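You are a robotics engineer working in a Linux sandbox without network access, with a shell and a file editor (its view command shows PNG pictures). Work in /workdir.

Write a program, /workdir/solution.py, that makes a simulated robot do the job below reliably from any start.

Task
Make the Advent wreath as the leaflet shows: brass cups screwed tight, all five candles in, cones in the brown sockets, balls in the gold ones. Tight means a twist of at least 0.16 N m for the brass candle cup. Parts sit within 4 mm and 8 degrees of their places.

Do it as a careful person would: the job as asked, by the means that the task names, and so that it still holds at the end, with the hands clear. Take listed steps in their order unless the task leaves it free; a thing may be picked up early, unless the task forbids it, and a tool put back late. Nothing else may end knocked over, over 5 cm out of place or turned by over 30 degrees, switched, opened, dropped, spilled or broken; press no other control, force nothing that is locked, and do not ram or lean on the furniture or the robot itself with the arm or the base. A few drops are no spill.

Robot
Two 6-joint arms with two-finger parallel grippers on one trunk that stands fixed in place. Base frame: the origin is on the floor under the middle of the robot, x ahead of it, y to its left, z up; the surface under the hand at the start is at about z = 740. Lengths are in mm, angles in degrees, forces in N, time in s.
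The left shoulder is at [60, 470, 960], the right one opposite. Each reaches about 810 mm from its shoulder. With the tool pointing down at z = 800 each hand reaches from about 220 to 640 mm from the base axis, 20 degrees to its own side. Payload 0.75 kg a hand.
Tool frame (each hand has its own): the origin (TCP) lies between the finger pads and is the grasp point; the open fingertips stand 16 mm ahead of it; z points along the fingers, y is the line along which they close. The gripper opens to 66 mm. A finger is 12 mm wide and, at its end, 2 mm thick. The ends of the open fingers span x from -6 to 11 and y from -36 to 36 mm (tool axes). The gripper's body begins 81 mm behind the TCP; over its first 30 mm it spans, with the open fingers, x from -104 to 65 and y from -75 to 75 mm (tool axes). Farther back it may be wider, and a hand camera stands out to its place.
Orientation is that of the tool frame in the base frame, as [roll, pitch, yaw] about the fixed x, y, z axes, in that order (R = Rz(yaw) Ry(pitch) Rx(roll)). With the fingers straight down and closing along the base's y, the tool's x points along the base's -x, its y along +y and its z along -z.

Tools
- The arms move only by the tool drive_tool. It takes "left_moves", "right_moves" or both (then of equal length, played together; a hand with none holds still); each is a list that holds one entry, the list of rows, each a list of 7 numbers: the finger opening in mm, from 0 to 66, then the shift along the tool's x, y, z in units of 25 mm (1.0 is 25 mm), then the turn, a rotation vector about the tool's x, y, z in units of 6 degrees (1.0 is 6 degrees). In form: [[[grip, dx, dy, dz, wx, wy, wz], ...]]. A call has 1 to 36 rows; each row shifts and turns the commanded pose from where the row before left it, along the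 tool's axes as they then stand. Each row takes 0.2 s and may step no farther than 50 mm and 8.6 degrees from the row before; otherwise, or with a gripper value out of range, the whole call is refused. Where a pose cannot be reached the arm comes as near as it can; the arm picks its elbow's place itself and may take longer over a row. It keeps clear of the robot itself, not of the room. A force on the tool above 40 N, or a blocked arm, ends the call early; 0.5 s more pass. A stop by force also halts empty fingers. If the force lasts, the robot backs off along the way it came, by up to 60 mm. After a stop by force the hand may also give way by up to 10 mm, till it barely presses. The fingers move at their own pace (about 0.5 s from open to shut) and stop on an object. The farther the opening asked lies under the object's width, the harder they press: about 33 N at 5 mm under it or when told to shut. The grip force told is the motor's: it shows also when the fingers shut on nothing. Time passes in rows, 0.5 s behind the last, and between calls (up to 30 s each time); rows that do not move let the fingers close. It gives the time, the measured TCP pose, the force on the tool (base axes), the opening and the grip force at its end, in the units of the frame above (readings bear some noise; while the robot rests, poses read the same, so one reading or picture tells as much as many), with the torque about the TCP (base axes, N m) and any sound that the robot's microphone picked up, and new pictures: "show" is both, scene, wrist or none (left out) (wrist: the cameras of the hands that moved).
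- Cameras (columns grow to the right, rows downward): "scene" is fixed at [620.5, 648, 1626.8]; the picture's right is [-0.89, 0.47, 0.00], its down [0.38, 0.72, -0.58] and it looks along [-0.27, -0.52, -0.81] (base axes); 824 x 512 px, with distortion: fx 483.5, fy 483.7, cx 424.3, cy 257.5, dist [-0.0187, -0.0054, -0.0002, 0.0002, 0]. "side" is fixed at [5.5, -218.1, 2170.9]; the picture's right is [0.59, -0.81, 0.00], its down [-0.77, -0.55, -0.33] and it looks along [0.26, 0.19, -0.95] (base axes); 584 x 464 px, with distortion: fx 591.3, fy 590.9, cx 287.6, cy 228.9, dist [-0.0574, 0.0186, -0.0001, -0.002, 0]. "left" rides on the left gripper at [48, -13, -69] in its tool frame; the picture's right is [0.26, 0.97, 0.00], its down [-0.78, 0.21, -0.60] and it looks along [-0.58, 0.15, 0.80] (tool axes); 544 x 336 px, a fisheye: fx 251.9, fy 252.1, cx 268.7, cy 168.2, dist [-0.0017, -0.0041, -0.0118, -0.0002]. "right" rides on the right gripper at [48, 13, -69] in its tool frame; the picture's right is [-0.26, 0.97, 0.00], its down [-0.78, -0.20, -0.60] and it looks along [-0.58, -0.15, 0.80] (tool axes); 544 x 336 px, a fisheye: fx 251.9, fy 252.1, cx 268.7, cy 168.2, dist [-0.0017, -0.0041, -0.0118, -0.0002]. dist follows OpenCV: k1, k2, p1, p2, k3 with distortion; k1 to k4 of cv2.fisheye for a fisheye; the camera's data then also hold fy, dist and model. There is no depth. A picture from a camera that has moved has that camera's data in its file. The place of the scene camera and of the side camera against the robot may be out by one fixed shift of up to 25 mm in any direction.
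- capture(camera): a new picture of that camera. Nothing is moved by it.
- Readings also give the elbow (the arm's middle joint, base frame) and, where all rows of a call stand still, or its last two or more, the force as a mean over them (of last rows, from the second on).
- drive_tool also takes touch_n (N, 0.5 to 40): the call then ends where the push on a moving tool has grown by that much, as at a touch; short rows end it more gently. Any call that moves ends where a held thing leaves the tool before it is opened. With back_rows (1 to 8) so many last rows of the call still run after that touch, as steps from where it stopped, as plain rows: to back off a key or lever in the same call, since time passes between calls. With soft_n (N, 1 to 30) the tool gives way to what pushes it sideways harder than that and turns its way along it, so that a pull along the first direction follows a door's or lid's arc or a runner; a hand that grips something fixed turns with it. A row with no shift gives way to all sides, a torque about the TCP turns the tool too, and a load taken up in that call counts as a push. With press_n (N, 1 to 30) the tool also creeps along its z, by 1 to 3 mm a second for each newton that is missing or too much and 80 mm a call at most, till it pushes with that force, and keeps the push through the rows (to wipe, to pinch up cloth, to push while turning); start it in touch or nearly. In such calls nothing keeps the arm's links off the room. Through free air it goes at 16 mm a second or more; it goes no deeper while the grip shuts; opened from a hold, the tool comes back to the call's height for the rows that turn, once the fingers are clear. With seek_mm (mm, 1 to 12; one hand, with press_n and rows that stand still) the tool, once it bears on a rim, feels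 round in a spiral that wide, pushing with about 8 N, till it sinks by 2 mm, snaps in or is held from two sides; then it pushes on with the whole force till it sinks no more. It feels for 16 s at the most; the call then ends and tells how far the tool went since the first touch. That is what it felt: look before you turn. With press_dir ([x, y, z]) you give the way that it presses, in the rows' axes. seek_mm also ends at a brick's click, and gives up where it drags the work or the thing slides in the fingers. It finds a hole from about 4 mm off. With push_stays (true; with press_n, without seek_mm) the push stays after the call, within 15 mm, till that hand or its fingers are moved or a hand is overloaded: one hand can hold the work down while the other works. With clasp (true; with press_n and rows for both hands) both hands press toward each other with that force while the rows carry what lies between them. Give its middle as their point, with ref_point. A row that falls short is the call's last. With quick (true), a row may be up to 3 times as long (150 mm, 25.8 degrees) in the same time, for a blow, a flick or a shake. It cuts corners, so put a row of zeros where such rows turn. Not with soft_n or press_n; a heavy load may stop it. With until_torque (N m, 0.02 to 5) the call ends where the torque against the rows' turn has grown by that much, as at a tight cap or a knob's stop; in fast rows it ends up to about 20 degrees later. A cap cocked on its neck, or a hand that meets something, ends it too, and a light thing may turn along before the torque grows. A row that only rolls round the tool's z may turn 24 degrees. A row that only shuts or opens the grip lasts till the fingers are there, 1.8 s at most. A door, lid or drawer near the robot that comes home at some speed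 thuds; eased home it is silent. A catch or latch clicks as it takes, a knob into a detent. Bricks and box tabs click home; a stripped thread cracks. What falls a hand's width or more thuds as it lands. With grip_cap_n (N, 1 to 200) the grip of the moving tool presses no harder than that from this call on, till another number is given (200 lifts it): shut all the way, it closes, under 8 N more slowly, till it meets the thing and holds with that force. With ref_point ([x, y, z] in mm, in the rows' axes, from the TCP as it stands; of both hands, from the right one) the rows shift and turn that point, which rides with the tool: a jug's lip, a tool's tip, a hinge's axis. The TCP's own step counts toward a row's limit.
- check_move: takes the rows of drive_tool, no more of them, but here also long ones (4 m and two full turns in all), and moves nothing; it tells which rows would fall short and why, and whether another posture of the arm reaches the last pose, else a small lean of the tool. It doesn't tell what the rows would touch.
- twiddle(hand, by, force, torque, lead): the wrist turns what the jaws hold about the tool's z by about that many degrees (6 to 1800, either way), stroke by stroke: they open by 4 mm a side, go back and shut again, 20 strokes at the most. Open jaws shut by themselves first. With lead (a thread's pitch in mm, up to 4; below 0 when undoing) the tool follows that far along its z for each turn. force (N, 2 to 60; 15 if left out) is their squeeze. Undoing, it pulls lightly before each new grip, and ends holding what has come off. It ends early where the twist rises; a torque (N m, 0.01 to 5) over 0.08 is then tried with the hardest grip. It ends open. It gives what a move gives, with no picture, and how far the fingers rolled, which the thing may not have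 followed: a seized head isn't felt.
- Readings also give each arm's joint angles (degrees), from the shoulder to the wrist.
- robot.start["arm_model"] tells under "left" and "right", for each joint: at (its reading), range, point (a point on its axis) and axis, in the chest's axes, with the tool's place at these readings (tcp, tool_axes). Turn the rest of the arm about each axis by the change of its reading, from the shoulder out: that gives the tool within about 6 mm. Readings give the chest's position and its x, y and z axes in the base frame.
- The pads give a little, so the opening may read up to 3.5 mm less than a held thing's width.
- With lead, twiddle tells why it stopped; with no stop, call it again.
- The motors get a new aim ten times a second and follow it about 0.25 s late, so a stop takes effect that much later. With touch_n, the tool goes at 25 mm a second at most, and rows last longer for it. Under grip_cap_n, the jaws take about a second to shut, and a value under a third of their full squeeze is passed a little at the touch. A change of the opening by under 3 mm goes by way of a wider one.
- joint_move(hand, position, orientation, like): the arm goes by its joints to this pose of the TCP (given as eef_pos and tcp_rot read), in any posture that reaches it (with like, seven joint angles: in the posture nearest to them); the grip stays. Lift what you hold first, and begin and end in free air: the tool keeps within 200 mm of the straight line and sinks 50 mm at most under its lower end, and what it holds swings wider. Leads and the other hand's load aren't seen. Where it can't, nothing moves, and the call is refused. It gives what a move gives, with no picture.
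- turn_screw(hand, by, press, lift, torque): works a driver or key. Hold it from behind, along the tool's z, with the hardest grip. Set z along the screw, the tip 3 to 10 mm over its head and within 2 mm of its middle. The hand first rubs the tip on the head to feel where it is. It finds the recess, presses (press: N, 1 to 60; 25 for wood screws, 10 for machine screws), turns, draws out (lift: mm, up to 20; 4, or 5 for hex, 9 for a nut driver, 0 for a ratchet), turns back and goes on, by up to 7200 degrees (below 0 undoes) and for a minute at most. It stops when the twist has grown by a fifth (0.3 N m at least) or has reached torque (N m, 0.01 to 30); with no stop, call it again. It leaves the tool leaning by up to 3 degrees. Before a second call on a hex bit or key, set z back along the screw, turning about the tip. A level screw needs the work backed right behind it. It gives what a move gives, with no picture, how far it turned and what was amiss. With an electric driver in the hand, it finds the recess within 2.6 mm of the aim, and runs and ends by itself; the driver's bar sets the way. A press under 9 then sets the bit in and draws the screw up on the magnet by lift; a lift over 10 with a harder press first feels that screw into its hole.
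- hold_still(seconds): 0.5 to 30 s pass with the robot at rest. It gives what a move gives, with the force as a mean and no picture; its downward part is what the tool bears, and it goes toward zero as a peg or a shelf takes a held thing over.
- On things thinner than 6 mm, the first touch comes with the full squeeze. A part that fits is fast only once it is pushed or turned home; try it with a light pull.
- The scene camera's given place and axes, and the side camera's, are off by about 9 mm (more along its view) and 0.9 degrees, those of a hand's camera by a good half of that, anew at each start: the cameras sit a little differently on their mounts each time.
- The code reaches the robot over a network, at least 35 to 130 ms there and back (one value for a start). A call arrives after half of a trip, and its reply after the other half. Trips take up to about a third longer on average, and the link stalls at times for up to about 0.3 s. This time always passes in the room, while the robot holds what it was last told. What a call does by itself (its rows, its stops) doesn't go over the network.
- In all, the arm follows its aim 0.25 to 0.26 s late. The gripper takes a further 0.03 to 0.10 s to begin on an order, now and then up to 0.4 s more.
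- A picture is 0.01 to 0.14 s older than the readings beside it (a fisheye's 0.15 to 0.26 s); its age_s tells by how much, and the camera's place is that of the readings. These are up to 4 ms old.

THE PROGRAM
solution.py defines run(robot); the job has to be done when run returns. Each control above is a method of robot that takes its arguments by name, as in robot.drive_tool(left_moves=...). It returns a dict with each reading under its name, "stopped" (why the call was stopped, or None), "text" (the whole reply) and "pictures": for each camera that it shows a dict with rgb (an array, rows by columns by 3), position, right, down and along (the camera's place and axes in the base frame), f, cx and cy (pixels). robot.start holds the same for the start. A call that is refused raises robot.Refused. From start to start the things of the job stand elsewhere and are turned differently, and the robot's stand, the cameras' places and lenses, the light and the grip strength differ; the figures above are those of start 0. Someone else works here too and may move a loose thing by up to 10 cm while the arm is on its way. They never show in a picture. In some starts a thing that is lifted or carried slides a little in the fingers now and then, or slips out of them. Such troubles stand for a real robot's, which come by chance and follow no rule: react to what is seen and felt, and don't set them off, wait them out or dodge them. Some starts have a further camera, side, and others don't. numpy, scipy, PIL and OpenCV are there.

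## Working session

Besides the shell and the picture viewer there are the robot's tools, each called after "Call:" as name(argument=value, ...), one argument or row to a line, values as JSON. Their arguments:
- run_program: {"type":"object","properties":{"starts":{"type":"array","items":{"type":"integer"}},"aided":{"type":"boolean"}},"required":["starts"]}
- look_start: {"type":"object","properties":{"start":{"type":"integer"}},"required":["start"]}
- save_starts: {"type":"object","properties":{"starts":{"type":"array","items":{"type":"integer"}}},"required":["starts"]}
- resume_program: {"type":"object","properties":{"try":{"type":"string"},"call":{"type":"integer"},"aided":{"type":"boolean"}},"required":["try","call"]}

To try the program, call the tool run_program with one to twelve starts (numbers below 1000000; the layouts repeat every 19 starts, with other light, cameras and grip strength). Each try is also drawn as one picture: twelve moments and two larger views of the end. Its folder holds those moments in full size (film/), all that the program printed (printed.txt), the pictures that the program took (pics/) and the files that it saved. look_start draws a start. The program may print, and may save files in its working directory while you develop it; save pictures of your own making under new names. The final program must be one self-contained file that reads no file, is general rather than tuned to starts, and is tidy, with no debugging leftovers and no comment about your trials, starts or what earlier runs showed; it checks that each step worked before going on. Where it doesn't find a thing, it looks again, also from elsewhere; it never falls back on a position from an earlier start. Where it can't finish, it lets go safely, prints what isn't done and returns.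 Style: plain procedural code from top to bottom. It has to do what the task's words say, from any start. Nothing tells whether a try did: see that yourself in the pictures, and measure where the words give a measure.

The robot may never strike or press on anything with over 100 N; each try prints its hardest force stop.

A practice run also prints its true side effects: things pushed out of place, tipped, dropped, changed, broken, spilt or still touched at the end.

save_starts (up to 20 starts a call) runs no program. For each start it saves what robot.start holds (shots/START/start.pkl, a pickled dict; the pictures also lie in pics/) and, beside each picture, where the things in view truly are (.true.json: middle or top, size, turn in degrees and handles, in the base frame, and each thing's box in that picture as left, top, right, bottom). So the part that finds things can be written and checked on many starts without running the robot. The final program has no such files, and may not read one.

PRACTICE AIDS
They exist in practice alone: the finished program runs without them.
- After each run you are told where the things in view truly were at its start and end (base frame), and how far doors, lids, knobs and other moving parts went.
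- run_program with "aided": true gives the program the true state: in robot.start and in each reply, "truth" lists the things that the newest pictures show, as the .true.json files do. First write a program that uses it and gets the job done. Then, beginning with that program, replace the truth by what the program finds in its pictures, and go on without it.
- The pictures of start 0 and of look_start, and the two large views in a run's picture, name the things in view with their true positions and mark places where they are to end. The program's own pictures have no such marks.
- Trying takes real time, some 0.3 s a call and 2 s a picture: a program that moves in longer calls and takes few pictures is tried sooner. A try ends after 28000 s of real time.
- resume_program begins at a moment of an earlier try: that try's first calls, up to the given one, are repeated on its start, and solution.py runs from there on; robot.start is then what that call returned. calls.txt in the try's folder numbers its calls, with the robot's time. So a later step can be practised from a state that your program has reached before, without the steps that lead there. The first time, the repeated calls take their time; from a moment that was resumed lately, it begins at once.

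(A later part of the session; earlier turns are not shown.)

```bash
cd /workdir/dev && cat p5_things.py
```

```text
# ---------------------------------------------------------------- the parts

# A part is a dict: kind, p (the middle of its foot), axis (foot to top), place (on the ring, or None), home.
PICKS = ("cone", "ball")
BELONGS = {"cup": (2, 5, 8, 11), "pillar": (CENTRE,), "cone": (0, 3, 6, 9), "ball": (1, 4, 7, 10),
           "candle": (2, 5, 8, 11)}
COLOUR = {"cup": "gold", "pillar": "wax", "cone": "cone", "ball": "gold", "candle": "red"}
SHAPE = {"cup": [(0, 0), (20, 0), (20, 12), (14, 12), (14, 36), (0, 36)],
         "pillar": [(0, 0), (25, 0), (25, 95), (19.5, 100), (0, 100)],
         "cone": [(0, 24), (9, 25), (14.5, 31), (16, 39), (14.5, 49), (11, 57), (6.5, 64), (3, 69), (0, 69)],
         "ball": [(19 * np.sin(a), 48 - 19 * np.cos(a)) for a in np.radians(np.arange(0, 181, 15))],
         "candle": [(0, 0), (10.5, 0), (10.5, 20), (7.2, 142), (5, 150), (0, 150)]}
STEM = tube(2.75, 0, 26)
# Each part as a few balls along its axis: height and radius.
BLOBS = {"cup": [(8, 18), (26, 14)], "pillar": [(25, 24), (60, 24), (94, 20)], "cone": [(38, 15), (55, 11)],
         "ball": [(48, 19)], "candle": [(50, 9), (80, 8), (110, 8), (140, 7)]}
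MIDDLE = {"cup": 20.0, "pillar": 75.0, "cone": 42.0, "ball": 48.0, "candle": 90.0}
# The angles from upright at which a part can rest.
TILTS = {"cup": (0, 104, 180), "pillar": (0, 90), "cone": (0, 70), "ball": (0, 70), "candle": (0, 91)}
# Heights above the table of a part's foot: where it meets its place, and where it ends.
MOUTH = {"cup": 30.5, "pillar": 22.4, "cone": 38.0, "ball": 38.0, "candle": 58.0}
SEAT = {"cup": 22.0, "pillar": 10.0, "cone": 20.0, "ball": 20.0, "candle": 35.0}
THREAD = 3.0
# The wooden holders: length, width and height.
BOXES = {"rack": (224.0, 62.0, 32.0), "block": (256.0, 130.0, 25.0)}
HOLE_FLOOR = 5.5
LEAFLET_WIDTH, LEAFLET_LEAN, LEAFLET_HEIGHT = 424.0, np.radians(18), 285.0


def new_part(kind, p, axis=UP, place=None):
    return {"kind": kind, "p": p, "axis": axis, "place": place, "home": False}


def forget(thing):
    WORLD["things"] = [t for t in WORLD["things"] if t is not thing]


def loose(kind):
    return [t for t in WORLD["things"] if t["kind"] == kind and t["place"] is None]


def usable(kind):
    """The places that can take a part of this kind."""
    return [k for k in BELONGS[kind] if kind != "candle" or k not in unfinished("cup")]


def unfinished(kind):
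    parts = mounted(kind)
    return [k for k in BELONGS[kind] if k not in parts or not parts[k]["home"]]


def standing(thing):
    return thing["axis"][2] > 0.95


def middle_of(thing):
    return thing["p"] + MIDDLE[thing["kind"]] * thing["axis"]


def tilt_of(thing):
    return np.degrees(np.arccos(np.clip(thing["axis"][2], -1, 1)))


def tilted(heading, tilt):
    return rot_z(np.radians(heading)) @ rot_y(np.radians(tilt)) @ UP


def resting(kind, point, heading, tilt):
    """A part that rests on level ground with its middle over this point."""
    axis = tilted(heading, tilt)
    lift = (SLICES[kind] @ [np.hypot(*axis[:2]), -axis[2]]).max()
    return new_part(kind, point + lift * UP - MIDDLE[kind] * axis * [1, 1, 0], axis)


def axes_along(axis):
    side = unit(np.cross(UP, axis) + [0, 1e-6, 0])
    return np.array([np.cross(side, axis), side, axis]).T


def slices(kind):
    """A part's radius and height at close steps, with its stem or wick."""
    profile = np.array(SHAPE[kind][1:-1][::3 if kind == "ball" else 1], float)
    if kind in PICKS:
        profile = np.vstack([STEM[1], (STEM[1][0], 23), profile, (4, SHAPE[kind][-1][1])])
    elif kind != "cup":
        profile = np.vstack([profile, (2, profile[-1, 1] + 8)])
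    steps = [np.linspace(a, b, int((b[1] - a[1]) / 20) + 1, endpoint=False) for a, b in zip(profile, profile[1:])]
    return np.vstack(steps + [profile[-1]])


SLICES = {kind: slices(kind) for kind in SHAPE}


def held_part(hand, tool=None):
    """What the hand holds, as a part in the base frame."""
    held, (p, R) = ARM[hand]["held"], tool or here(hand)
    return new_part(held["kind"], p + R @ held["p"], R @ held["axis"])


def pieces(thing):
    """A part as convex pieces, each a set of points."""
    rim = radial(np.arange(10) * np.pi / 5)
    hoops = [thing["p"] + (r * rim + z * UP) @ axes_along(thing["axis"]).T for r, z in SLICES[thing["kind"]]]
    return [np.vstack(pair) for pair in zip(hoops, hoops[1:])]


def with_depth(view, ignore=None, hold=True):
    """The picture together with a map of how far one sees before some known part is in the way."""
    things = [t for t in WORLD["things"] if t is not ignore]
    if hold and ARM[view["hand"]]["held"]:
        things.append(held_part(view["hand"], view["tool"]))
    depth = np.full(view["free"].shape, 1e4, np.float32)
    blocks = [(np.linalg.norm(points - view["c"], axis=1).max() + 8, points) for t in things for points in pieces(t)
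              if ((points - view["c"]) @ view["R"][:, 2]).min() > 0]
    for distance, points in sorted(blocks, key=lambda block: -block[0]):
        paint(view, depth, points, distance, grow=2)
    return dict(view, depth=depth)


def part_edges(kind, above, material):
    """The edges of a part from some height up, in a frame that lies at its middle."""
    def edges(eye):
        step = np.linalg.norm(eye) / 90
        eye = eye + MIDDLE[kind] * UP
        P, M = silhouette(SHAPE[kind], eye, step)
        found = [(P, M, material, 0)]
        if kind == "pillar":
            top = P[:, 2] > 94
            rim, outward = circle(*SHAPE[kind][2], eye, step)
            near = ((eye - rim) * rim)[:, :2].sum(1) > 0
            found = [(P[top], M[top], "wax", 0), (P[~top], M[~top], "any", 0), (rim[near], outward[near], "any", 0)]
        if kind in PICKS:
            P, M = silhouette(STEM, eye, step / 2)
            keep = (P[:, 2] < 21) & ~pierces(SHAPE[kind], eye, P + 3 * UP)
            end = P[:, 2] < 0.1
            found += [(P[keep & ~end], M[keep & ~end], "stem", 1), (P[keep & end], M[keep & end], "stem", 2)]
        return [(P[P[:, 2] > above] - MIDDLE[kind] * UP, M[P[:, 2] > above], *rest) for P, M, *rest in found]
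    return edges


def fit_part(views, thing, prior, off_by, above=-1.0, material=None):
    """Fit a part's outline; the result's p and axis are those of a part."""
    kind, middle = thing["kind"], middle_of(thing)
    scale = max(v["f"] / np.linalg.norm(v["c"] - middle) for v in views)
    spans = np.clip(np.round(off_by * scale * np.array([1.3, 0.8, 0.45, 0.25, 0.15])), 3, 40)
    found = fit(views, part_edges(kind, above, material or COLOUR[kind]), middle, axes_along(thing["axis"]), prior, spans,
                slack=max(1.0, scale * (1.2 if kind == "cone" else 0.35)))
    found["axis"] = found["R"][:, 2]
    found["p"] = found["p"] - MIDDLE[kind] * found["axis"]
    return found


def fit_resting(views, thing, off_by):
    """Fit a part that rests about where it is thought to be."""
    kind, above = thing["kind"], -1.0
    if thing["place"] is not None:
        prior, above = doubt([off_by, off_by, 2.0], 3.0), MOUTH[kind] - SEAT[kind] - 10 * (kind == "cup")
    elif not standing(thing):
        prior = doubt([off_by, off_by, 3.0], [3.0, 3.0, 10.0])
    else:
        prior, above = doubt([off_by, off_by, 1.0], 0.7), 30.0 if kind == "candle" else 24.0 if in_block(thing) else -1.0
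    return fit_part(views, thing, prior, off_by, above)


def fit_seated(views, thing):
    """Fit a part at its place; the result also tells whether it stands upright and at its full depth there."""
    kind = thing["kind"]
    seat = spot(thing["place"], SEAT[kind] + THREAD * (kind == "cup" and not thing["home"]))
    found = fit_resting(views, dict(thing, p=seat), 3)
    if kind in ("pillar", *PICKS):
        again = fit_part(views, dict(thing, p=found["p"] + 3 * UP), doubt([2, 2, 8], 3), 4, MOUTH[kind] - SEAT[kind])
        found = again if again["count"] > 1.06 * found["count"] + 3 else found
    off = found["off"] = found["p"] + MIDDLE[kind] * (found["axis"] - UP) - seat
    found["sits"] = np.hypot(off[0], off[1]) < 7 and off[2] < 4 and tilt_of(found) < 7
    return found


def fit_leaning(views, thing, outline):
    """A clearly better fit than this outline, for a part that leans on something; else None."""
    kind, middle, axes = thing["kind"], middle_of(thing), axes_along(thing["axis"])
    leans = [thing["axis"]] + [axes @ tilted(heading, 22) for heading in range(0, 360, 60)]
    best = max((fit_part(views, new_part(kind, middle - MIDDLE[kind] * axis, axis), doubt(8, 15), 9) for axis in leans),
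               key=lambda f: f["share"])
    return best if best["share"] > max(0.6, outline["share"] + 0.2) else None


# ---------------------------------------------------------------- surveying the table

def colour_at(views, material, groups):
    """A material's mean strength at each group of points; a picture counts where it shows all of them."""
    total, weight = 0.0, 0.15
    for view in views:
        uv = project(view, groups)
        seen = sample(view["free"], uv).min(1) * (300 / np.linalg.norm(groups[:, 0] - view["c"], axis=1)) ** 2
        total, weight = total + seen * sample(view["maps"][material], uv).mean(1), weight + seen
    return total / weight


def votes(views, kind, feet, axis):
    """How much the pictures look as if a part were at each of these spots."""
    total, weight = np.zeros(len(feet)), np.full(len(feet), 0.15)
    blobs = BLOBS[kind][-1:] if kind == "pillar" and axis[2] > 0.95 else BLOBS[kind]    # its sides are in shade
    for view in views:
        inside, outside = [], []
        for z, r in blobs:
            centre = feet + z * axis
            sight = unit(centre - view["c"])
            side = unit(np.cross(sight, axis))
            rise = np.cross(side, sight)
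            inside += [centre + 0.6 * r * d for d in (side, -side, rise, -rise)]
            outside += [centre + (r + 7) * d for d in (side, -side)]
            if z == blobs[-1][0]:
                outside.append(centre + (r + 14) * rise)
            if z == blobs[0][0] and kind != "candle":
                outside.append(centre - (r + 14) * rise)
        uv = project(view, np.stack(inside + outside, 1))
        value, n = sample(view["maps"][COLOUR[kind]], uv), len(inside)
        seen = sample(view["free"], uv[:, :n]).min(1) * (300 / np.linalg.norm(feet - view["c"], axis=1)) ** 2
        total += seen * (value[:, :n].mean(1) - value[:, n:].mean(1))
        weight += seen
    return total / weight


def box_distance(name, points):
    """How far points are from a wooden holder: sideways, and above it."""
    p, R = WORLD["boxes"][name]
    local = (points - p) @ R
    return (np.abs(local[:, :2]) - np.array(BOXES[name][:2]) / 2).max(1), local[:, 2] - BOXES[name][2]


def ground_under(points):
    """The height above the table of what a part would rest on at these points."""
    height = 20.0 * (np.abs(np.linalg.norm((points - WORLD["ring"][0])[:, :2], axis=1) - RING_RADIUS) < 32)
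    for name in WORLD["boxes"]:
        height[box_distance(name, points)[0] < 0] = BOXES[name][2]
    return height


def in_block(thing):
    """Whether this is a pick that stands in one of the block's holes."""
    return (thing["kind"] in PICKS and standing(thing) and "block" in WORLD["boxes"]
            and box_distance("block", thing["p"][None])[0][0] < 0)


def nearest_views(views, thing):
    """The three closest pictures that show a part clear of the fingers."""
    points = [thing["p"] + z * thing["axis"] + r * d for z, r in BLOBS[thing["kind"]] for d in (*np.eye(3), *-np.eye(3))]
    return sorted(views, key=lambda v: np.linalg.norm(v["c"] - thing["p"])
                  + 1e3 * (1 - sample(v["free"], project(v, points)[None]).mean()))[:3]


def turn_to_stem(views, thing, tilt):
    """Swing a lying pick about its middle till its stem is where the pictures show one."""
    middle = middle_of(thing)
    axes = np.array([tilted(heading, tilt) for heading in range(0, 360, 4)])
    stems = middle + axes[:, None] * (np.arange(4.0, 21, 4) - MIDDLE[thing["kind"]])[:, None]
    thing["axis"] = axes[np.argmax(colour_at(views, "stem", stems))]
    thing["p"] = middle - MIDDLE[thing["kind"]] * thing["axis"]


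def candidates(views, kind, tilt, most):
    """The likeliest poses of a kind of part that rests at this tilt, each checked by its outline."""
    X, Y = np.meshgrid(np.arange(PLATFORM_EDGE + 10, 800, 5.0), np.arange(-740.0, 700, 5.0))
    middles = np.stack([X.ravel(), Y.ravel(), np.full(X.size, TABLE)], -1)
    ground = ground_under(middles)
    if tilt == 0 and kind in ("candle", *PICKS):
        ground[ground == BOXES["block" if kind in PICKS else "rack"][2]] = HOLE_FLOOR
    model = resting(kind, np.zeros(3), 0, tilt)
    middles[:, 2] += ground + (model["p"] + MIDDLE[kind] * model["axis"])[2]
    middles = middles[leaflet_distance(middles) > 5]
    strength = np.concatenate([colour_at(views, COLOUR[kind], m[:, None]) for m in np.array_split(middles, 3)])
    middles = middles[np.argsort(-strength)[:max(1, min(4000, np.sum(strength > 0.3)))]]
    axes = [tilted(heading, tilt) for heading in range(0, 360, 20 if tilt % 180 else 360)]
    score = np.array([votes(views, kind, middles - MIDDLE[kind] * axis, axis) for axis in axes])
    found = []
    while len(found) < most and score.max() > 0.12:
        i, j = np.unravel_index(np.argmax(score), score.shape)
        score[:, np.linalg.norm(middles - middles[j], axis=1) < 34] = 0
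        guesses = [new_part(kind, middles[j] - MIDDLE[kind] * axes[i], axes[i])]
        near = nearest_views(views, guesses[0])
        if tilt % 180 and kind in PICKS:
            guesses[0].update({key: fit_resting(near, guesses[0], 6)[key] for key in ("p", "axis")})
            turn_to_stem(near, guesses[0], tilt)
        elif tilt % 180:
            length = SHAPE[kind][-1][1]
            guesses.append(new_part(kind, guesses[0]["p"] + length * axes[i], axes[(i + 9) % 18]))
        outline = max((fit_resting(near, guess, 7) for guess in guesses), key=lambda f: f["share"])
        found.append(dict(new_part(kind, outline["p"], outline["axis"] if tilt else UP),
                          share=outline["share"] * (0.85 if tilt else 1)))
    return [t for t in found if leaflet_distance(middle_of(t)) > BLOBS[kind][0][1] / 2]


def likelihood(views, thing):
    return ramp(thing["share"], 0.15, 0.8) * votes(views, thing["kind"], thing["p"][None], thing["axis"])[0]


def wipe(views, material, points):
    """Take a convex thing that is accounted for out of the pictures' colour maps."""
    for view in views:
        if ((points - view["c"]) @ view["R"][:, 2]).min() > 0:
            paint(view, view["maps"][material], points, 0, grow=1)


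def explain(views, thing):
    """Add a part to the known ones."""
    WORLD["things"].append(thing)
    for points in pieces(thing):
        wipe(views, COLOUR[thing["kind"]], points)


def wipe_fittings(views):
    """Wipe out the ring's own brass and the leaflet's white card."""
    rim = radial(np.arange(10) * np.pi / 5)
    for place, radius, top in [(CENTRE, *DISH[2])] + [(k, *SOCKET[2]) for k in BELONGS["ball"]]:
        wipe(views, "gold", np.vstack([spot(place, z) + radius * rim for z in (top - 15, top)]))
    p, R = WORLD["leaflet"]
    tile = np.array([(z * np.tan(LEAFLET_LEAN), y, z) for z in (-5, 55) for y in (-60, 60)])
    for y in (-160, -55, 55, 160):
        for z in range(0, 250, 55):
            wipe(views, "wax", p + (tile + (z * np.tan(LEAFLET_LEAN), y, z)) @ R.T)


def list_seated(views):
    """Check every place of the ring for its part; one that leans there is a loose part."""
    WORLD["things"] = [t for t in WORLD["things"] if t["place"] is not None]
    seated = []
    for kind, places in BELONGS.items():
        for place in places:
            known = mounted(kind).get(place)
            thing = known or new_part(kind, spot(place, SEAT[kind]), place=place)
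            near = [with_depth(view, thing) for view in nearest_views(views, thing)]
            outline = fit_seated(near, thing)
            thing["share"] = outline["share"]
            DEBUG('seated?', kind, place, known is not None, outline, likelihood(views, thing), outline['off'], tilt_of(outline))
            surely = thing["home"] and (kind == "cup" or (outline["share"] > 0.7 and outline["count"] > 40))
            if surely or likelihood(views, thing) > (0.08 if known else 0.3):
                thing["home"] &= kind == "cup" or outline["sits"]
                leaning = None if thing["home"] else fit_leaning(near, thing, outline)
                seated.append(new_part(kind, leaning["p"], leaning["axis"]) if leaning and tilt_of(leaning) > 10 else thing)
    WORLD["things"] = []
    for thing in seated:
        explain(views, thing)


def list_loose(views, tilts, least):
    """Add the parts that are still missing, likeliest first, as far as they are this likely."""
    views = [with_depth(view) for view in views]
    missing = {kind: len(places) - sum(t["kind"] == kind for t in WORLD["things"]) for kind, places in BELONGS.items()}
    found = [c for kind, n in missing.items() if n > 0 for tilt in TILTS[kind][:tilts]
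             for c in candidates(views, kind, tilt, n + 4)]
    while found:
        scores = [likelihood(views, c) for c in found]
        thing = found.pop(int(np.argmax(scores)))
        if max(scores) < least:
            break
        if thing["share"] < 0.55:
            leaning = fit_leaning(nearest_views(views, thing), thing, thing)
            thing.update({key: leaning[key] for key in ("p", "axis")} if leaning else {})
        DEBUG('part', thing['kind'], thing['p'], thing['axis'], thing['share'], max(scores))
        explain(views, thing)
        missing[thing["kind"]] -= 1
        found = [c for c in found if missing[c["kind"]]]


def find_boxes(views):
    """Place the candle rack and the pick block by their redder wood."""
    xs, ys = np.arange(100.0, 800, 5), np.arange(-740.0, 700, 5)
    layers = [top_view(view, "timber", xs, ys, TABLE + 28) for view in views]
    timber = sum(colour for colour, _ in layers) / (sum(seen for _, seen in layers) + 0.1)
    around = np.stack([*np.meshgrid(np.arange(-32, 33) * 5.0, np.arange(-32, 33) * 5.0, indexing="ij")], -1)
    table = np.stack(np.meshgrid(xs, ys, [TABLE], indexing="ij"), -1).reshape(-1, 3)
    for name, (length, width, _) in BOXES.items():
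        best = []
        for yaw in np.radians(np.arange(0, 180, 3)):
            gap = (np.abs(around @ rot_z(yaw)[:2, :2]) - [length / 2, width / 2]).max(-1)
            inside, border = gap < 0, (gap > 0) & (gap < 20)
            score = cv2.filter2D(timber, -1, np.float32(inside / inside.sum() - border / border.sum()),
                                 borderType=cv2.BORDER_CONSTANT)
            best.append((score.max(), yaw, int(score.argmax())))
        score, yaw, i = max(best)
        DEBUG('box', name, table[i], np.degrees(yaw), score)
        if score > 0.15:
            WORLD["boxes"][name] = table[i], rot_z(yaw)
            timber[box_distance(name, table)[0].reshape(timber.shape) < 15] = 0


def leaflet_distance(points):
    """How far points are from the leaflet, a tent card whose frame lies amid its front foot."""
    p, R = WORLD["leaflet"]
    x, y, z = np.moveaxis((points - p) @ R, -1, 0)
    depth = LEAFLET_HEIGHT * np.tan(LEAFLET_LEAN)
    face = (np.abs(x - depth) - depth) * np.cos(LEAFLET_LEAN) + z * np.sin(LEAFLET_LEAN)
    gaps = np.array([np.maximum(face, z - LEAFLET_HEIGHT), np.abs(y) - LEAFLET_WIDTH / 2])
    return np.where(gaps.min(0) > 0, np.hypot(*gaps), gaps.max(0))


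def find_leaflet(views):
    """Place the leaflet where white card meets the table along its foot and both its sides."""
    slope, half = np.array([np.sin(LEAFLET_LEAN), 0, np.cos(LEAFLET_LEAN)]), LEAFLET_WIDTH / 2
    across = np.array([0.0, 1.0, 0.0])
    rim = [(y * across, -slope) for y in np.linspace(-190, 190, 12)]
    rim += [(s * half * across + h * slope, s * across) for s in (1, -1) for h in (10, 25, 40, 55, 70)]
    P, out = (np.array(x) for x in zip(*rim))
    X, Y = np.meshgrid(np.arange(480.0, 760, 6), np.arange(-300.0, 240, 10))
    feet = np.stack([X.ravel(), Y.ravel(), np.full(X.size, TABLE)], -1)
    best = []
    for yaw in np.radians(np.arange(-21, 22, 3)):
        score = np.zeros(len(feet))
        for view in views:
            uv = [project(view, feet[:, None] + (P + d * out) @ rot_z(yaw).T) for d in (-6, 8)]
            white = [sample(view["maps"]["card"], u) for u in uv]
            score += ((white[0] - white[1]) * sample(view["free"], uv[0]) * sample(view["free"], uv[1])).sum(1)
        best.append((score.max(), yaw, int(score.argmax())))
    score, yaw, i = max(best)
    WORLD["leaflet"] = feet[i], rot_z(yaw)
    DEBUG('leaflet', feet[i], np.degrees(yaw), score)


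def find_ring(views):
    """Place the ring by these pictures, wherever it is now."""
    views = [with_depth(view) for view in views]
    found = fit(views, ring_edges, *WORLD["ring"], doubt([10, 10, 2], [1, 1, 4]), (12, 8, 5, 3, 3))
    if found["share"] < 0.55:
        found = max(filter(None, map(search_ring, views)), key=lambda f: f["count"], default=None)
    if found is None:
        raise Trouble("the ring was not found")
    if 0 < len(mounted("cup")) < 4:
        turned = [fit(views, ring_edges, found["p"], rot_z(k * np.pi / 2) @ found["R"], doubt(2, 1), (3,)) for k in range(4)]
        DEBUG('quarters', [f['count'] for f in turned], [round(f['share'], 2) for f in turned])
        found = max(turned, key=lambda f: f["share"] + 0.08 * (f is turned[0]))
    DEBUG('find ring', found, np.degrees(to_vector(found['R'])))
    set_ring(found["p"], found["R"])


def survey():
    """Look over the whole table with both hands, from somewhat different places each time."""
    dx, dy, turn = ((0, 0, 0), (-20, 20, 15), (10, -20, -15))[WORLD["surveys"] % 3]
    WORLD["surveys"] += 1
    views, of_ring = [], []
    for hand in sorted(SIDE, key=parked):
        s = SIDE[hand]
        for x, y, yaw, pitch in ((280, 50, -75, 0), (250, 130, -60, 2), (270, 170, -20, -10), (390, 330, -75, 5),
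                                 (440, 450, 30, -20), (310, 400, -30, 0), (250, 440, 0, -10)):
            travel(hand, np.array([x + dx, s * (y + dy), 1000.0]), pointing(s * (yaw + turn), pitch), OPEN)
            views.append(look(hand))
            DEBUG('survey', views[-1])
        of_ring += views[-7:-4]
        park(hand)
    find_ring(of_ring)
    find_leaflet(views)
    find_boxes(views)
    list_seated(views)
    wipe_fittings(views)
    list_loose(views, 1, 0.55)
    list_loose(views, 3, 0.07)
    DEBUG('surveyed', views[-1])
```

```bash
cd /workdir/dev && cat p6_plan.py
```

```text
# ---------------------------------------------------------------- keeping clear

PLATFORM_EDGE, PLATFORM_TOP = 181.0, 835.0
WALL_FROM_RING = 620.0
CRUISE = TABLE + 150
# Sections of a finger: tool z, least and greatest tool x, inner and outer face beyond the pad.
FINGER_SECTIONS = [(16, -2, 9, 0, 2), (5, -6, 12, 0.5, 7), (-8, -11, 15, 1, 13), (-22, -17, 19, 2, 19),
                   (-36, -22, 24, 3, 25), (-50, -28, 28, 4, 28), (-65, -26, 22, 4, 26)]
FINGER_BALLS = np.array([(x, y, z, 1) for z, x0, x1, *faces in FINGER_SECTIONS for y in faces
                         for x in np.linspace(x0, x1, int((x1 - x0) / 14) + 2)], float)
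BODY_BALLS = np.array([(x, y, -85, 13) for x in (-16, 10) for y in np.linspace(-65, 65, 9)]
                      + [(x, y, -117, 21) for x in (-100, -72) for y in (-10, 10)]
                      + [(-45, 0, -122, 16), (-8, 0, -118, 30), (0, 0, -160, 42), (0, 0, -200, 40)], float)


def arm_balls(hand, q, width, held=None):
    """Balls (x, y, z, radius) that cover the hand, what it holds and the forearm."""
    p, R, joints, _ = chain(hand, q + ARM[hand]["offset"])
    side = -13 * SIDE[hand]
    finger = FINGER_BALLS + [0, width / 2, 0, 0]
    balls = [finger, finger * [1, -1, 1, 1], BODY_BALLS, [(55, side, -83, 13), (35, side, -90, 12)]]
    if held:
        balls.append([(*(held["p"] + max(z, 0.7 * r) * held["axis"]), r) for r, z in SLICES[held["kind"]]])
    balls = np.concatenate(balls)
    balls[:, :3] = p + balls[:, :3] @ R.T
    forearm = [(*(joints[3] + s * (joints[2] - joints[3])), 42) for s in (0.2, 0.4, 0.6, 0.8, 1.0)]
    return np.vstack([balls, forearm])


def posts(ignore=()):
    """The ring and the parts, as upright cylinders (x, y, radius, top)."""
    rows = [(*spot(k, 0)[:2], 7.5, TABLE + SOCKET_TOP) for k in range(12) if k % 3 < 2]
    rows += [(*spot(k, 0)[:2], 36, TABLE + 21) for k in range(12)] + [(*spot(CENTRE, 0)[:2], 31, TABLE + 23)]
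    for thing in WORLD["things"]:
        if not any(thing is t for t in ignore):
            lean, widest = np.hypot(*thing["axis"][:2]), 0
            for r, z in SLICES[thing["kind"]][::-1]:
                x, y, z = thing["p"] + z * thing["axis"]
                if r > widest or not standing(thing):
                    rows.append((x, y, r, z + r * lean))
                widest = max(widest, r)
    return np.array(rows)


def clearance_gauge(hand, width, ignore=(), held=None, other_too=False):
    """A function of the joint angles: the least gap between this arm and everything else."""
    cylinders, other = posts(ignore), ARM[OTHER[hand]]
    beside = arm_balls(OTHER[hand], other["q"], other["width"])[::2]

    def clearance(q):
        balls = arm_balls(hand, q, width, held)
        P, r = balls[:, :3], balls[:, 3]
        out = cdist(P[:, :2], cylinders[:, :2]) - cylinders[:, 2]
        over = P[:, 2:] - cylinders[:, 3]
        gaps = [np.where((out > 0) & (over > 0), np.sqrt(out ** 2 + over ** 2), np.maximum(out, over)).min(1),
                np.maximum(P[:, 0] - PLATFORM_EDGE, P[:, 2] - PLATFORM_TOP), P[:, 2] - TABLE + 8,
                P[:, 1] - WORLD["wall"], leaflet_distance(P)]
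        gaps += [np.maximum(*box_distance(name, P)) + 3 for name in WORLD["boxes"]]
        if other_too:
            gaps.append((cdist(P, beside[:, :3]) - beside[:, 3]).min(1) - 10)
        return (np.min(gaps, 0) - r).min()
    return clearance


def upward(hand, q, height, step=25.0):
    """Joint angles straight up to a tool height, drawing in where the arm gets too short."""
    p, R = forward(hand, q + ARM[hand]["offset"])
    path = [q]
    for z in np.linspace(p[2], height, int(max(0, height - p[2]) / step + 0.8) + 1)[1:]:
        p[2] = z
        for _ in range(12):
            q = joints_for(hand, p, R)
            if q is not None and np.abs(q - path[-1]).max() < 0.5:
                path.append(q)
                break
            p = p - 5 * radial(path[-1][0])
        else:
            break
    return path


def rise(hand, by, step=25.0):
    follow(hand, upward(hand, ARM[hand]["q"], ARM[hand]["p"][2] + by, step)[1:])


def travel(hand, p, R, grip=None):
    """Go up, across and down to a pose, by the lowest way that keeps clear of everything."""
    arm = ARM[hand]
    if arm["adrift"]:
        anchor(hand)
    goal = reachable(hand, p, R)
    clearance = clearance_gauge(hand, max(arm["width"], grip or 0), held=arm["held"], other_too=True)
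    leaving, arriving = min(clearance(arm["q"]), 14) - 4, min(clearance(goal), 14) - 4
    lowest = CRUISE if not arm["held"] and np.linalg.norm((p - arm["p"])[:2]) > 70 else 0
    ways = []
    for height in np.arange(max(p[2], arm["p"][2], lowest), 1160, 25):
        up, down = upward(hand, arm["q"], height), upward(hand, goal, height)[::-1]
        ends = min([clearance(q) - leaving for q in up] + [clearance(q) - arriving for q in down])
        for drawn_in in (0, 1, 2):
            middle = (up[-1] + down[0]) / 2 + drawn_in * np.radians([0, -12, 14, 0, 0, 0])
            across = between(hand, up[-1], middle) + between(hand, middle, down[0]) if drawn_in else \
                between(hand, up[-1], down[0])
            margin = min([ends] + [clearance(q) - 20 for q in [up[-1]] + across])
            ways.append((margin, up[1:] + across + down[1:]))
            if margin >= 0:
                break
        if margin >= 0:
            break
    margin, path = max(ways, key=lambda way: way[0])
    if margin < 0: DEBUG('   tight way', margin, leaving, arriving)
    if margin < -12:
        raise Trouble("the %s hand has no clear way to %s" % (hand, np.round(p)))
    stopped = follow(hand, path, grip)
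    if stopped:
        raise Trouble("the %s hand was stopped: %s" % (hand, stopped))


def parked(hand):
    return bool(np.linalg.norm(ARM[hand]["p"] - parking(hand)[0]) < 30)


def park(hand):
    if not parked(hand):
        travel(hand, *parking(hand))


# ---------------------------------------------------------------- choosing grasps

# Where the pads meet a part (height on its axis, and how far ahead of the tool's origin), and its width there.
GRIP = {"cup": (26.0, 8.0, 28.0), "pillar": (80.0, 2.0, 50.0), "cone": (40.0, 5.0, 31.0), "ball": (48.0, 5.0, 38.0),
        "candle": (90.0, 9.0, 17.0)}
# Angles between tool and part at which the hand's camera sees the part's foot, the best first.
ANGLES = {"cup": (0, 12, 24), "pillar": (0, 10, 20), "cone": (20, 30, 40), "ball": (20, 30, 40), "candle": (10, 0, 20, 25)}
LYING_ANGLES = (40, 50, 60, 30)
# Angles for a part that is only laid down again; below zero the camera is on the side of its top.
SHIFT_ANGLES = (0, 20, 40, 60, 75, 90, 110, 140, -20, -60, -75, -90, -110, -140)
# The tilts at which it may be let go; from a slant a cup falls on to its foot.
SHIFT_TILTS = {"cup": (0, 35, 104), "pillar": (0, 90), "cone": (70,), "ball": (70,), "candle": (0, 91)}
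STEADY_TILTS = dict(TILTS, cone=(70, 0), ball=(70, 0))


def narrow(kind):
    """The least opening that lets the fingers pass round a part."""
    return GRIP[kind][2] + 12


def opening(hand, thing, q):
    """How far to open the fingers round a part in this posture: wider where there is room."""
    gap = clearance_gauge(hand, narrow(thing["kind"]), (thing,))(q)
    return min(OPEN, narrow(thing["kind"]) + np.clip(2 * gap - 10, 0, 10))


def grip_point(thing, R):
    height, ahead, _ = GRIP[thing["kind"]]
    return thing["p"] + height * thing["axis"] - ahead * R[:, 2]


def hover_distance(thing):
    """How far back along the tool the fingertips are clear of a part."""
    height, ahead, width = GRIP[thing["kind"]]
    return (SHAPE[thing["kind"]][-1][1] - height if standing(thing) else width / 2) + 38 - ahead


def hover_point(thing, R):
    return grip_point(thing, R) - hover_distance(thing) * R[:, 2]


def merit(hand, poses, clearance):
    """How well the arm works through these tool poses, the first being the one that needs care; None if it cannot."""
    postures = [joints_for(hand, *pose) for pose in poses]
    if any(q is None or q[4] < np.radians(18) or np.abs(q[[3, 5]]).max() > np.radians(162) for q in postures):
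        return None
    gap = min(clearance(q) for q in postures)
    elbow, wrist, spin = np.degrees(postures[0][[2, 4, 5]])
    stretch = max(0, 44 - elbow, 32 - np.degrees(postures[-1][2]))
    return min(gap, 12) - abs(spin) / 50 - stretch / 3 - max(0, 35 - wrist) / 3 if gap > 2 else None


def best_of(options):
    """The (merit, choice) pair of the highest merit, or None."""
    return max((option for option in options if option[0] is not None), key=lambda option: option[0], default=None)


def grasp_merit(hand, thing, R, clearance):
    p, hover = grip_point(thing, R), hover_point(thing, R)
    return merit(hand, [(point, R) for point in (p, (p + hover) / 2, hover, p + 50 * UP)], clearance)


def attitudes(hand, thing, angle):
    """The tool's attitudes at this angle to a part's axis, with the fingers closing level."""
    x, y, z = thing["axis"]
    if abs(z) > 0.95:
        pitch = angle if z > 0 else angle % 360 - 180
        return [pointing(bearing(hand, thing["p"]) + turn, pitch) for turn in range(-150, 151, 15) if -50 < pitch <= 90]
    tilt, heading = np.degrees([np.arccos(z), np.arctan2(y, x)])
    return [pointing(heading + 90 - 90 * s, angle - s * tilt) for s in (1, -1) if abs(angle - s * tilt) < 50]


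def choose_grasp(hand, thing, angle, ignore=()):
    """The best attitude of the tool at this angle to a part: (merit, attitude), or None."""
    options = attitudes(hand, thing, angle)
    clearance = options and clearance_gauge(hand, narrow(thing["kind"]), (thing, *ignore))
    return best_of((grasp_merit(hand, thing, R, clearance), R) for R in options)


def part_at(kind, place):
    """The part of this kind at a place of the ring, real or imagined."""
    return mounted(kind).get(place) or new_part(kind, spot(place, SEAT[kind]), place=place)


def seating_merit(hand, goal, angle, thing, spare):
    """How well a part gripped at this angle can be seated, with so many mm of reach to spare; None if it cannot."""
    farther = dict(goal, p=goal["p"] + spare * radial(np.radians(bearing(hand, goal["p"]))))
    worth, R = choose_grasp(hand, goal, angle, (thing,)) or (None, None)
    return worth if R is not None and grasp_merit(hand, farther, R, lambda q: 12) is not None else None


def best_route(things, places, spare=18.0):
    """The best way to take one of these parts to one of these places: (hand, part, angle, goal), or None."""
    routes, seatings = [], {}
    for thing in things:
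        kind = thing["kind"]
        for hand in SIDE:
            for rank, angle in enumerate(ANGLES[kind] if standing(thing) else LYING_ANGLES * (kind in PICKS)):
                grasp = choose_grasp(hand, thing, angle)
                for place in places if grasp else ():
                    key, goal = (hand, angle, place, thing["place"]), part_at(kind, place)
                    if key not in seatings:
                        seatings[key] = seating_merit(hand, goal, angle, thing, spare)
                    if seatings[key] is not None:
                        merits = grasp[0], seatings[key]
                        routes.append((min(merits) + 0.3 * max(merits) - 0.7 * rank, (hand, thing, angle, goal)))
    return (best_of(routes) or (None, None))[1]


def relayed_route(kind, place, spare):
    """A route that fills a place; if no hand reaches both it and a loose part, one by way of a nearer place."""
    parts = mounted(kind)
    route = best_route([parts[place]] if place in parts else loose(kind), [place], spare)
    if route or place in parts:
        return route
    stages = [k for k in usable(kind) if best_route([part_at(kind, k)], [place], spare) and best_route(loose(kind), [k])]
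    return best_route([parts[k] for k in stages if k in parts], [place], spare) or best_route(loose(kind), stages)


def clear_spots(hand, room, ignore=()):
    """A few points of the bare table within a hand's easy reach; those with this much room and near the ring first."""
    X, Y = np.meshgrid(np.arange(240.0, 620, 20), np.arange(-560.0, 561, 20))
    points = np.stack([X.ravel(), Y.ravel(), np.full(X.size, TABLE)], -1)
    points = points[np.abs(np.linalg.norm((points - shoulder(hand))[:, :2], axis=1) - 420) < 140]
    cylinders, from_ring = posts(ignore), np.linalg.norm(points - WORLD["ring"][0], axis=1)
    gaps = np.min([(cdist(points[:, :2], cylinders[:, :2]) - cylinders[:, 2]).min(1), from_ring - RING_RADIUS,
                   points[:, 0] - PLATFORM_EDGE, points[:, 1] - WORLD["wall"], leaflet_distance(points)]
                  + [box_distance(name, points)[0] for name in WORLD["boxes"]], 0)
    spots = []
    for i in np.argsort(0.05 * from_ring - np.minimum(gaps, room)):
        if len(spots) < 4 and gaps[i] > room / 2 and all(np.linalg.norm(points[i] - s) > 70 for s in spots):
            spots.append(points[i])
    return spots


def rests(hand, kind, tilts, ignore=()):
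    """Poses in which a hand might leave a part on the bare table."""
    return [resting(kind, point, heading, tilt) for tilt in tilts
            for point in clear_spots(hand, 60 + 0.25 * SHAPE[kind][-1][1] * (1 + (tilt > 0)), ignore)
            for heading in range(0, 360, 30 if tilt else 360)]


def at_rest(goal):
    """Where a part that is let go in this pose ends."""
    return goal if tilt_of(goal) > 45 else new_part(goal["kind"], np.r_[goal["p"][:2], TABLE])


def best_shift(things, places):
    """A way to lay an awkward part down anew, so that a route opens or it is nearer upright; given like a route."""
    for thing in things:
        kind, ways = thing["kind"], []
        for hand in SIDE:
            grasps = [(angle, grasp[0]) for angle in SHIFT_ANGLES for grasp in [choose_grasp(hand, thing, angle)] if grasp]
            for goal in rests(hand, kind, SHIFT_TILTS[kind], (thing,)) if grasps else ():
                way = best_of((min(worth, landing[0]) - abs(angle - tilt_of(thing) * np.sign(angle)) / 20, angle)
                              for angle, worth in grasps for landing in [choose_grasp(hand, goal, angle, (thing,))] if landing)
                if way:
                    ways.append((way[0] - tilt_of(goal), (hand, thing, way[1], goal)))
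        ways = [way for _, way in sorted(ways, key=lambda way: -way[0])]
        for some in (ways[:12], ways[12:]):
            ends = [at_rest(way[3]) for way in some]
            route = best_route(ends, places)
            if route:
                return next(way for way, end in zip(some, ends) if end is route[1])
        if ways and tilt_of(ways[0][3]) < tilt_of(thing) - 30:
            return ways[0]
    return None
```

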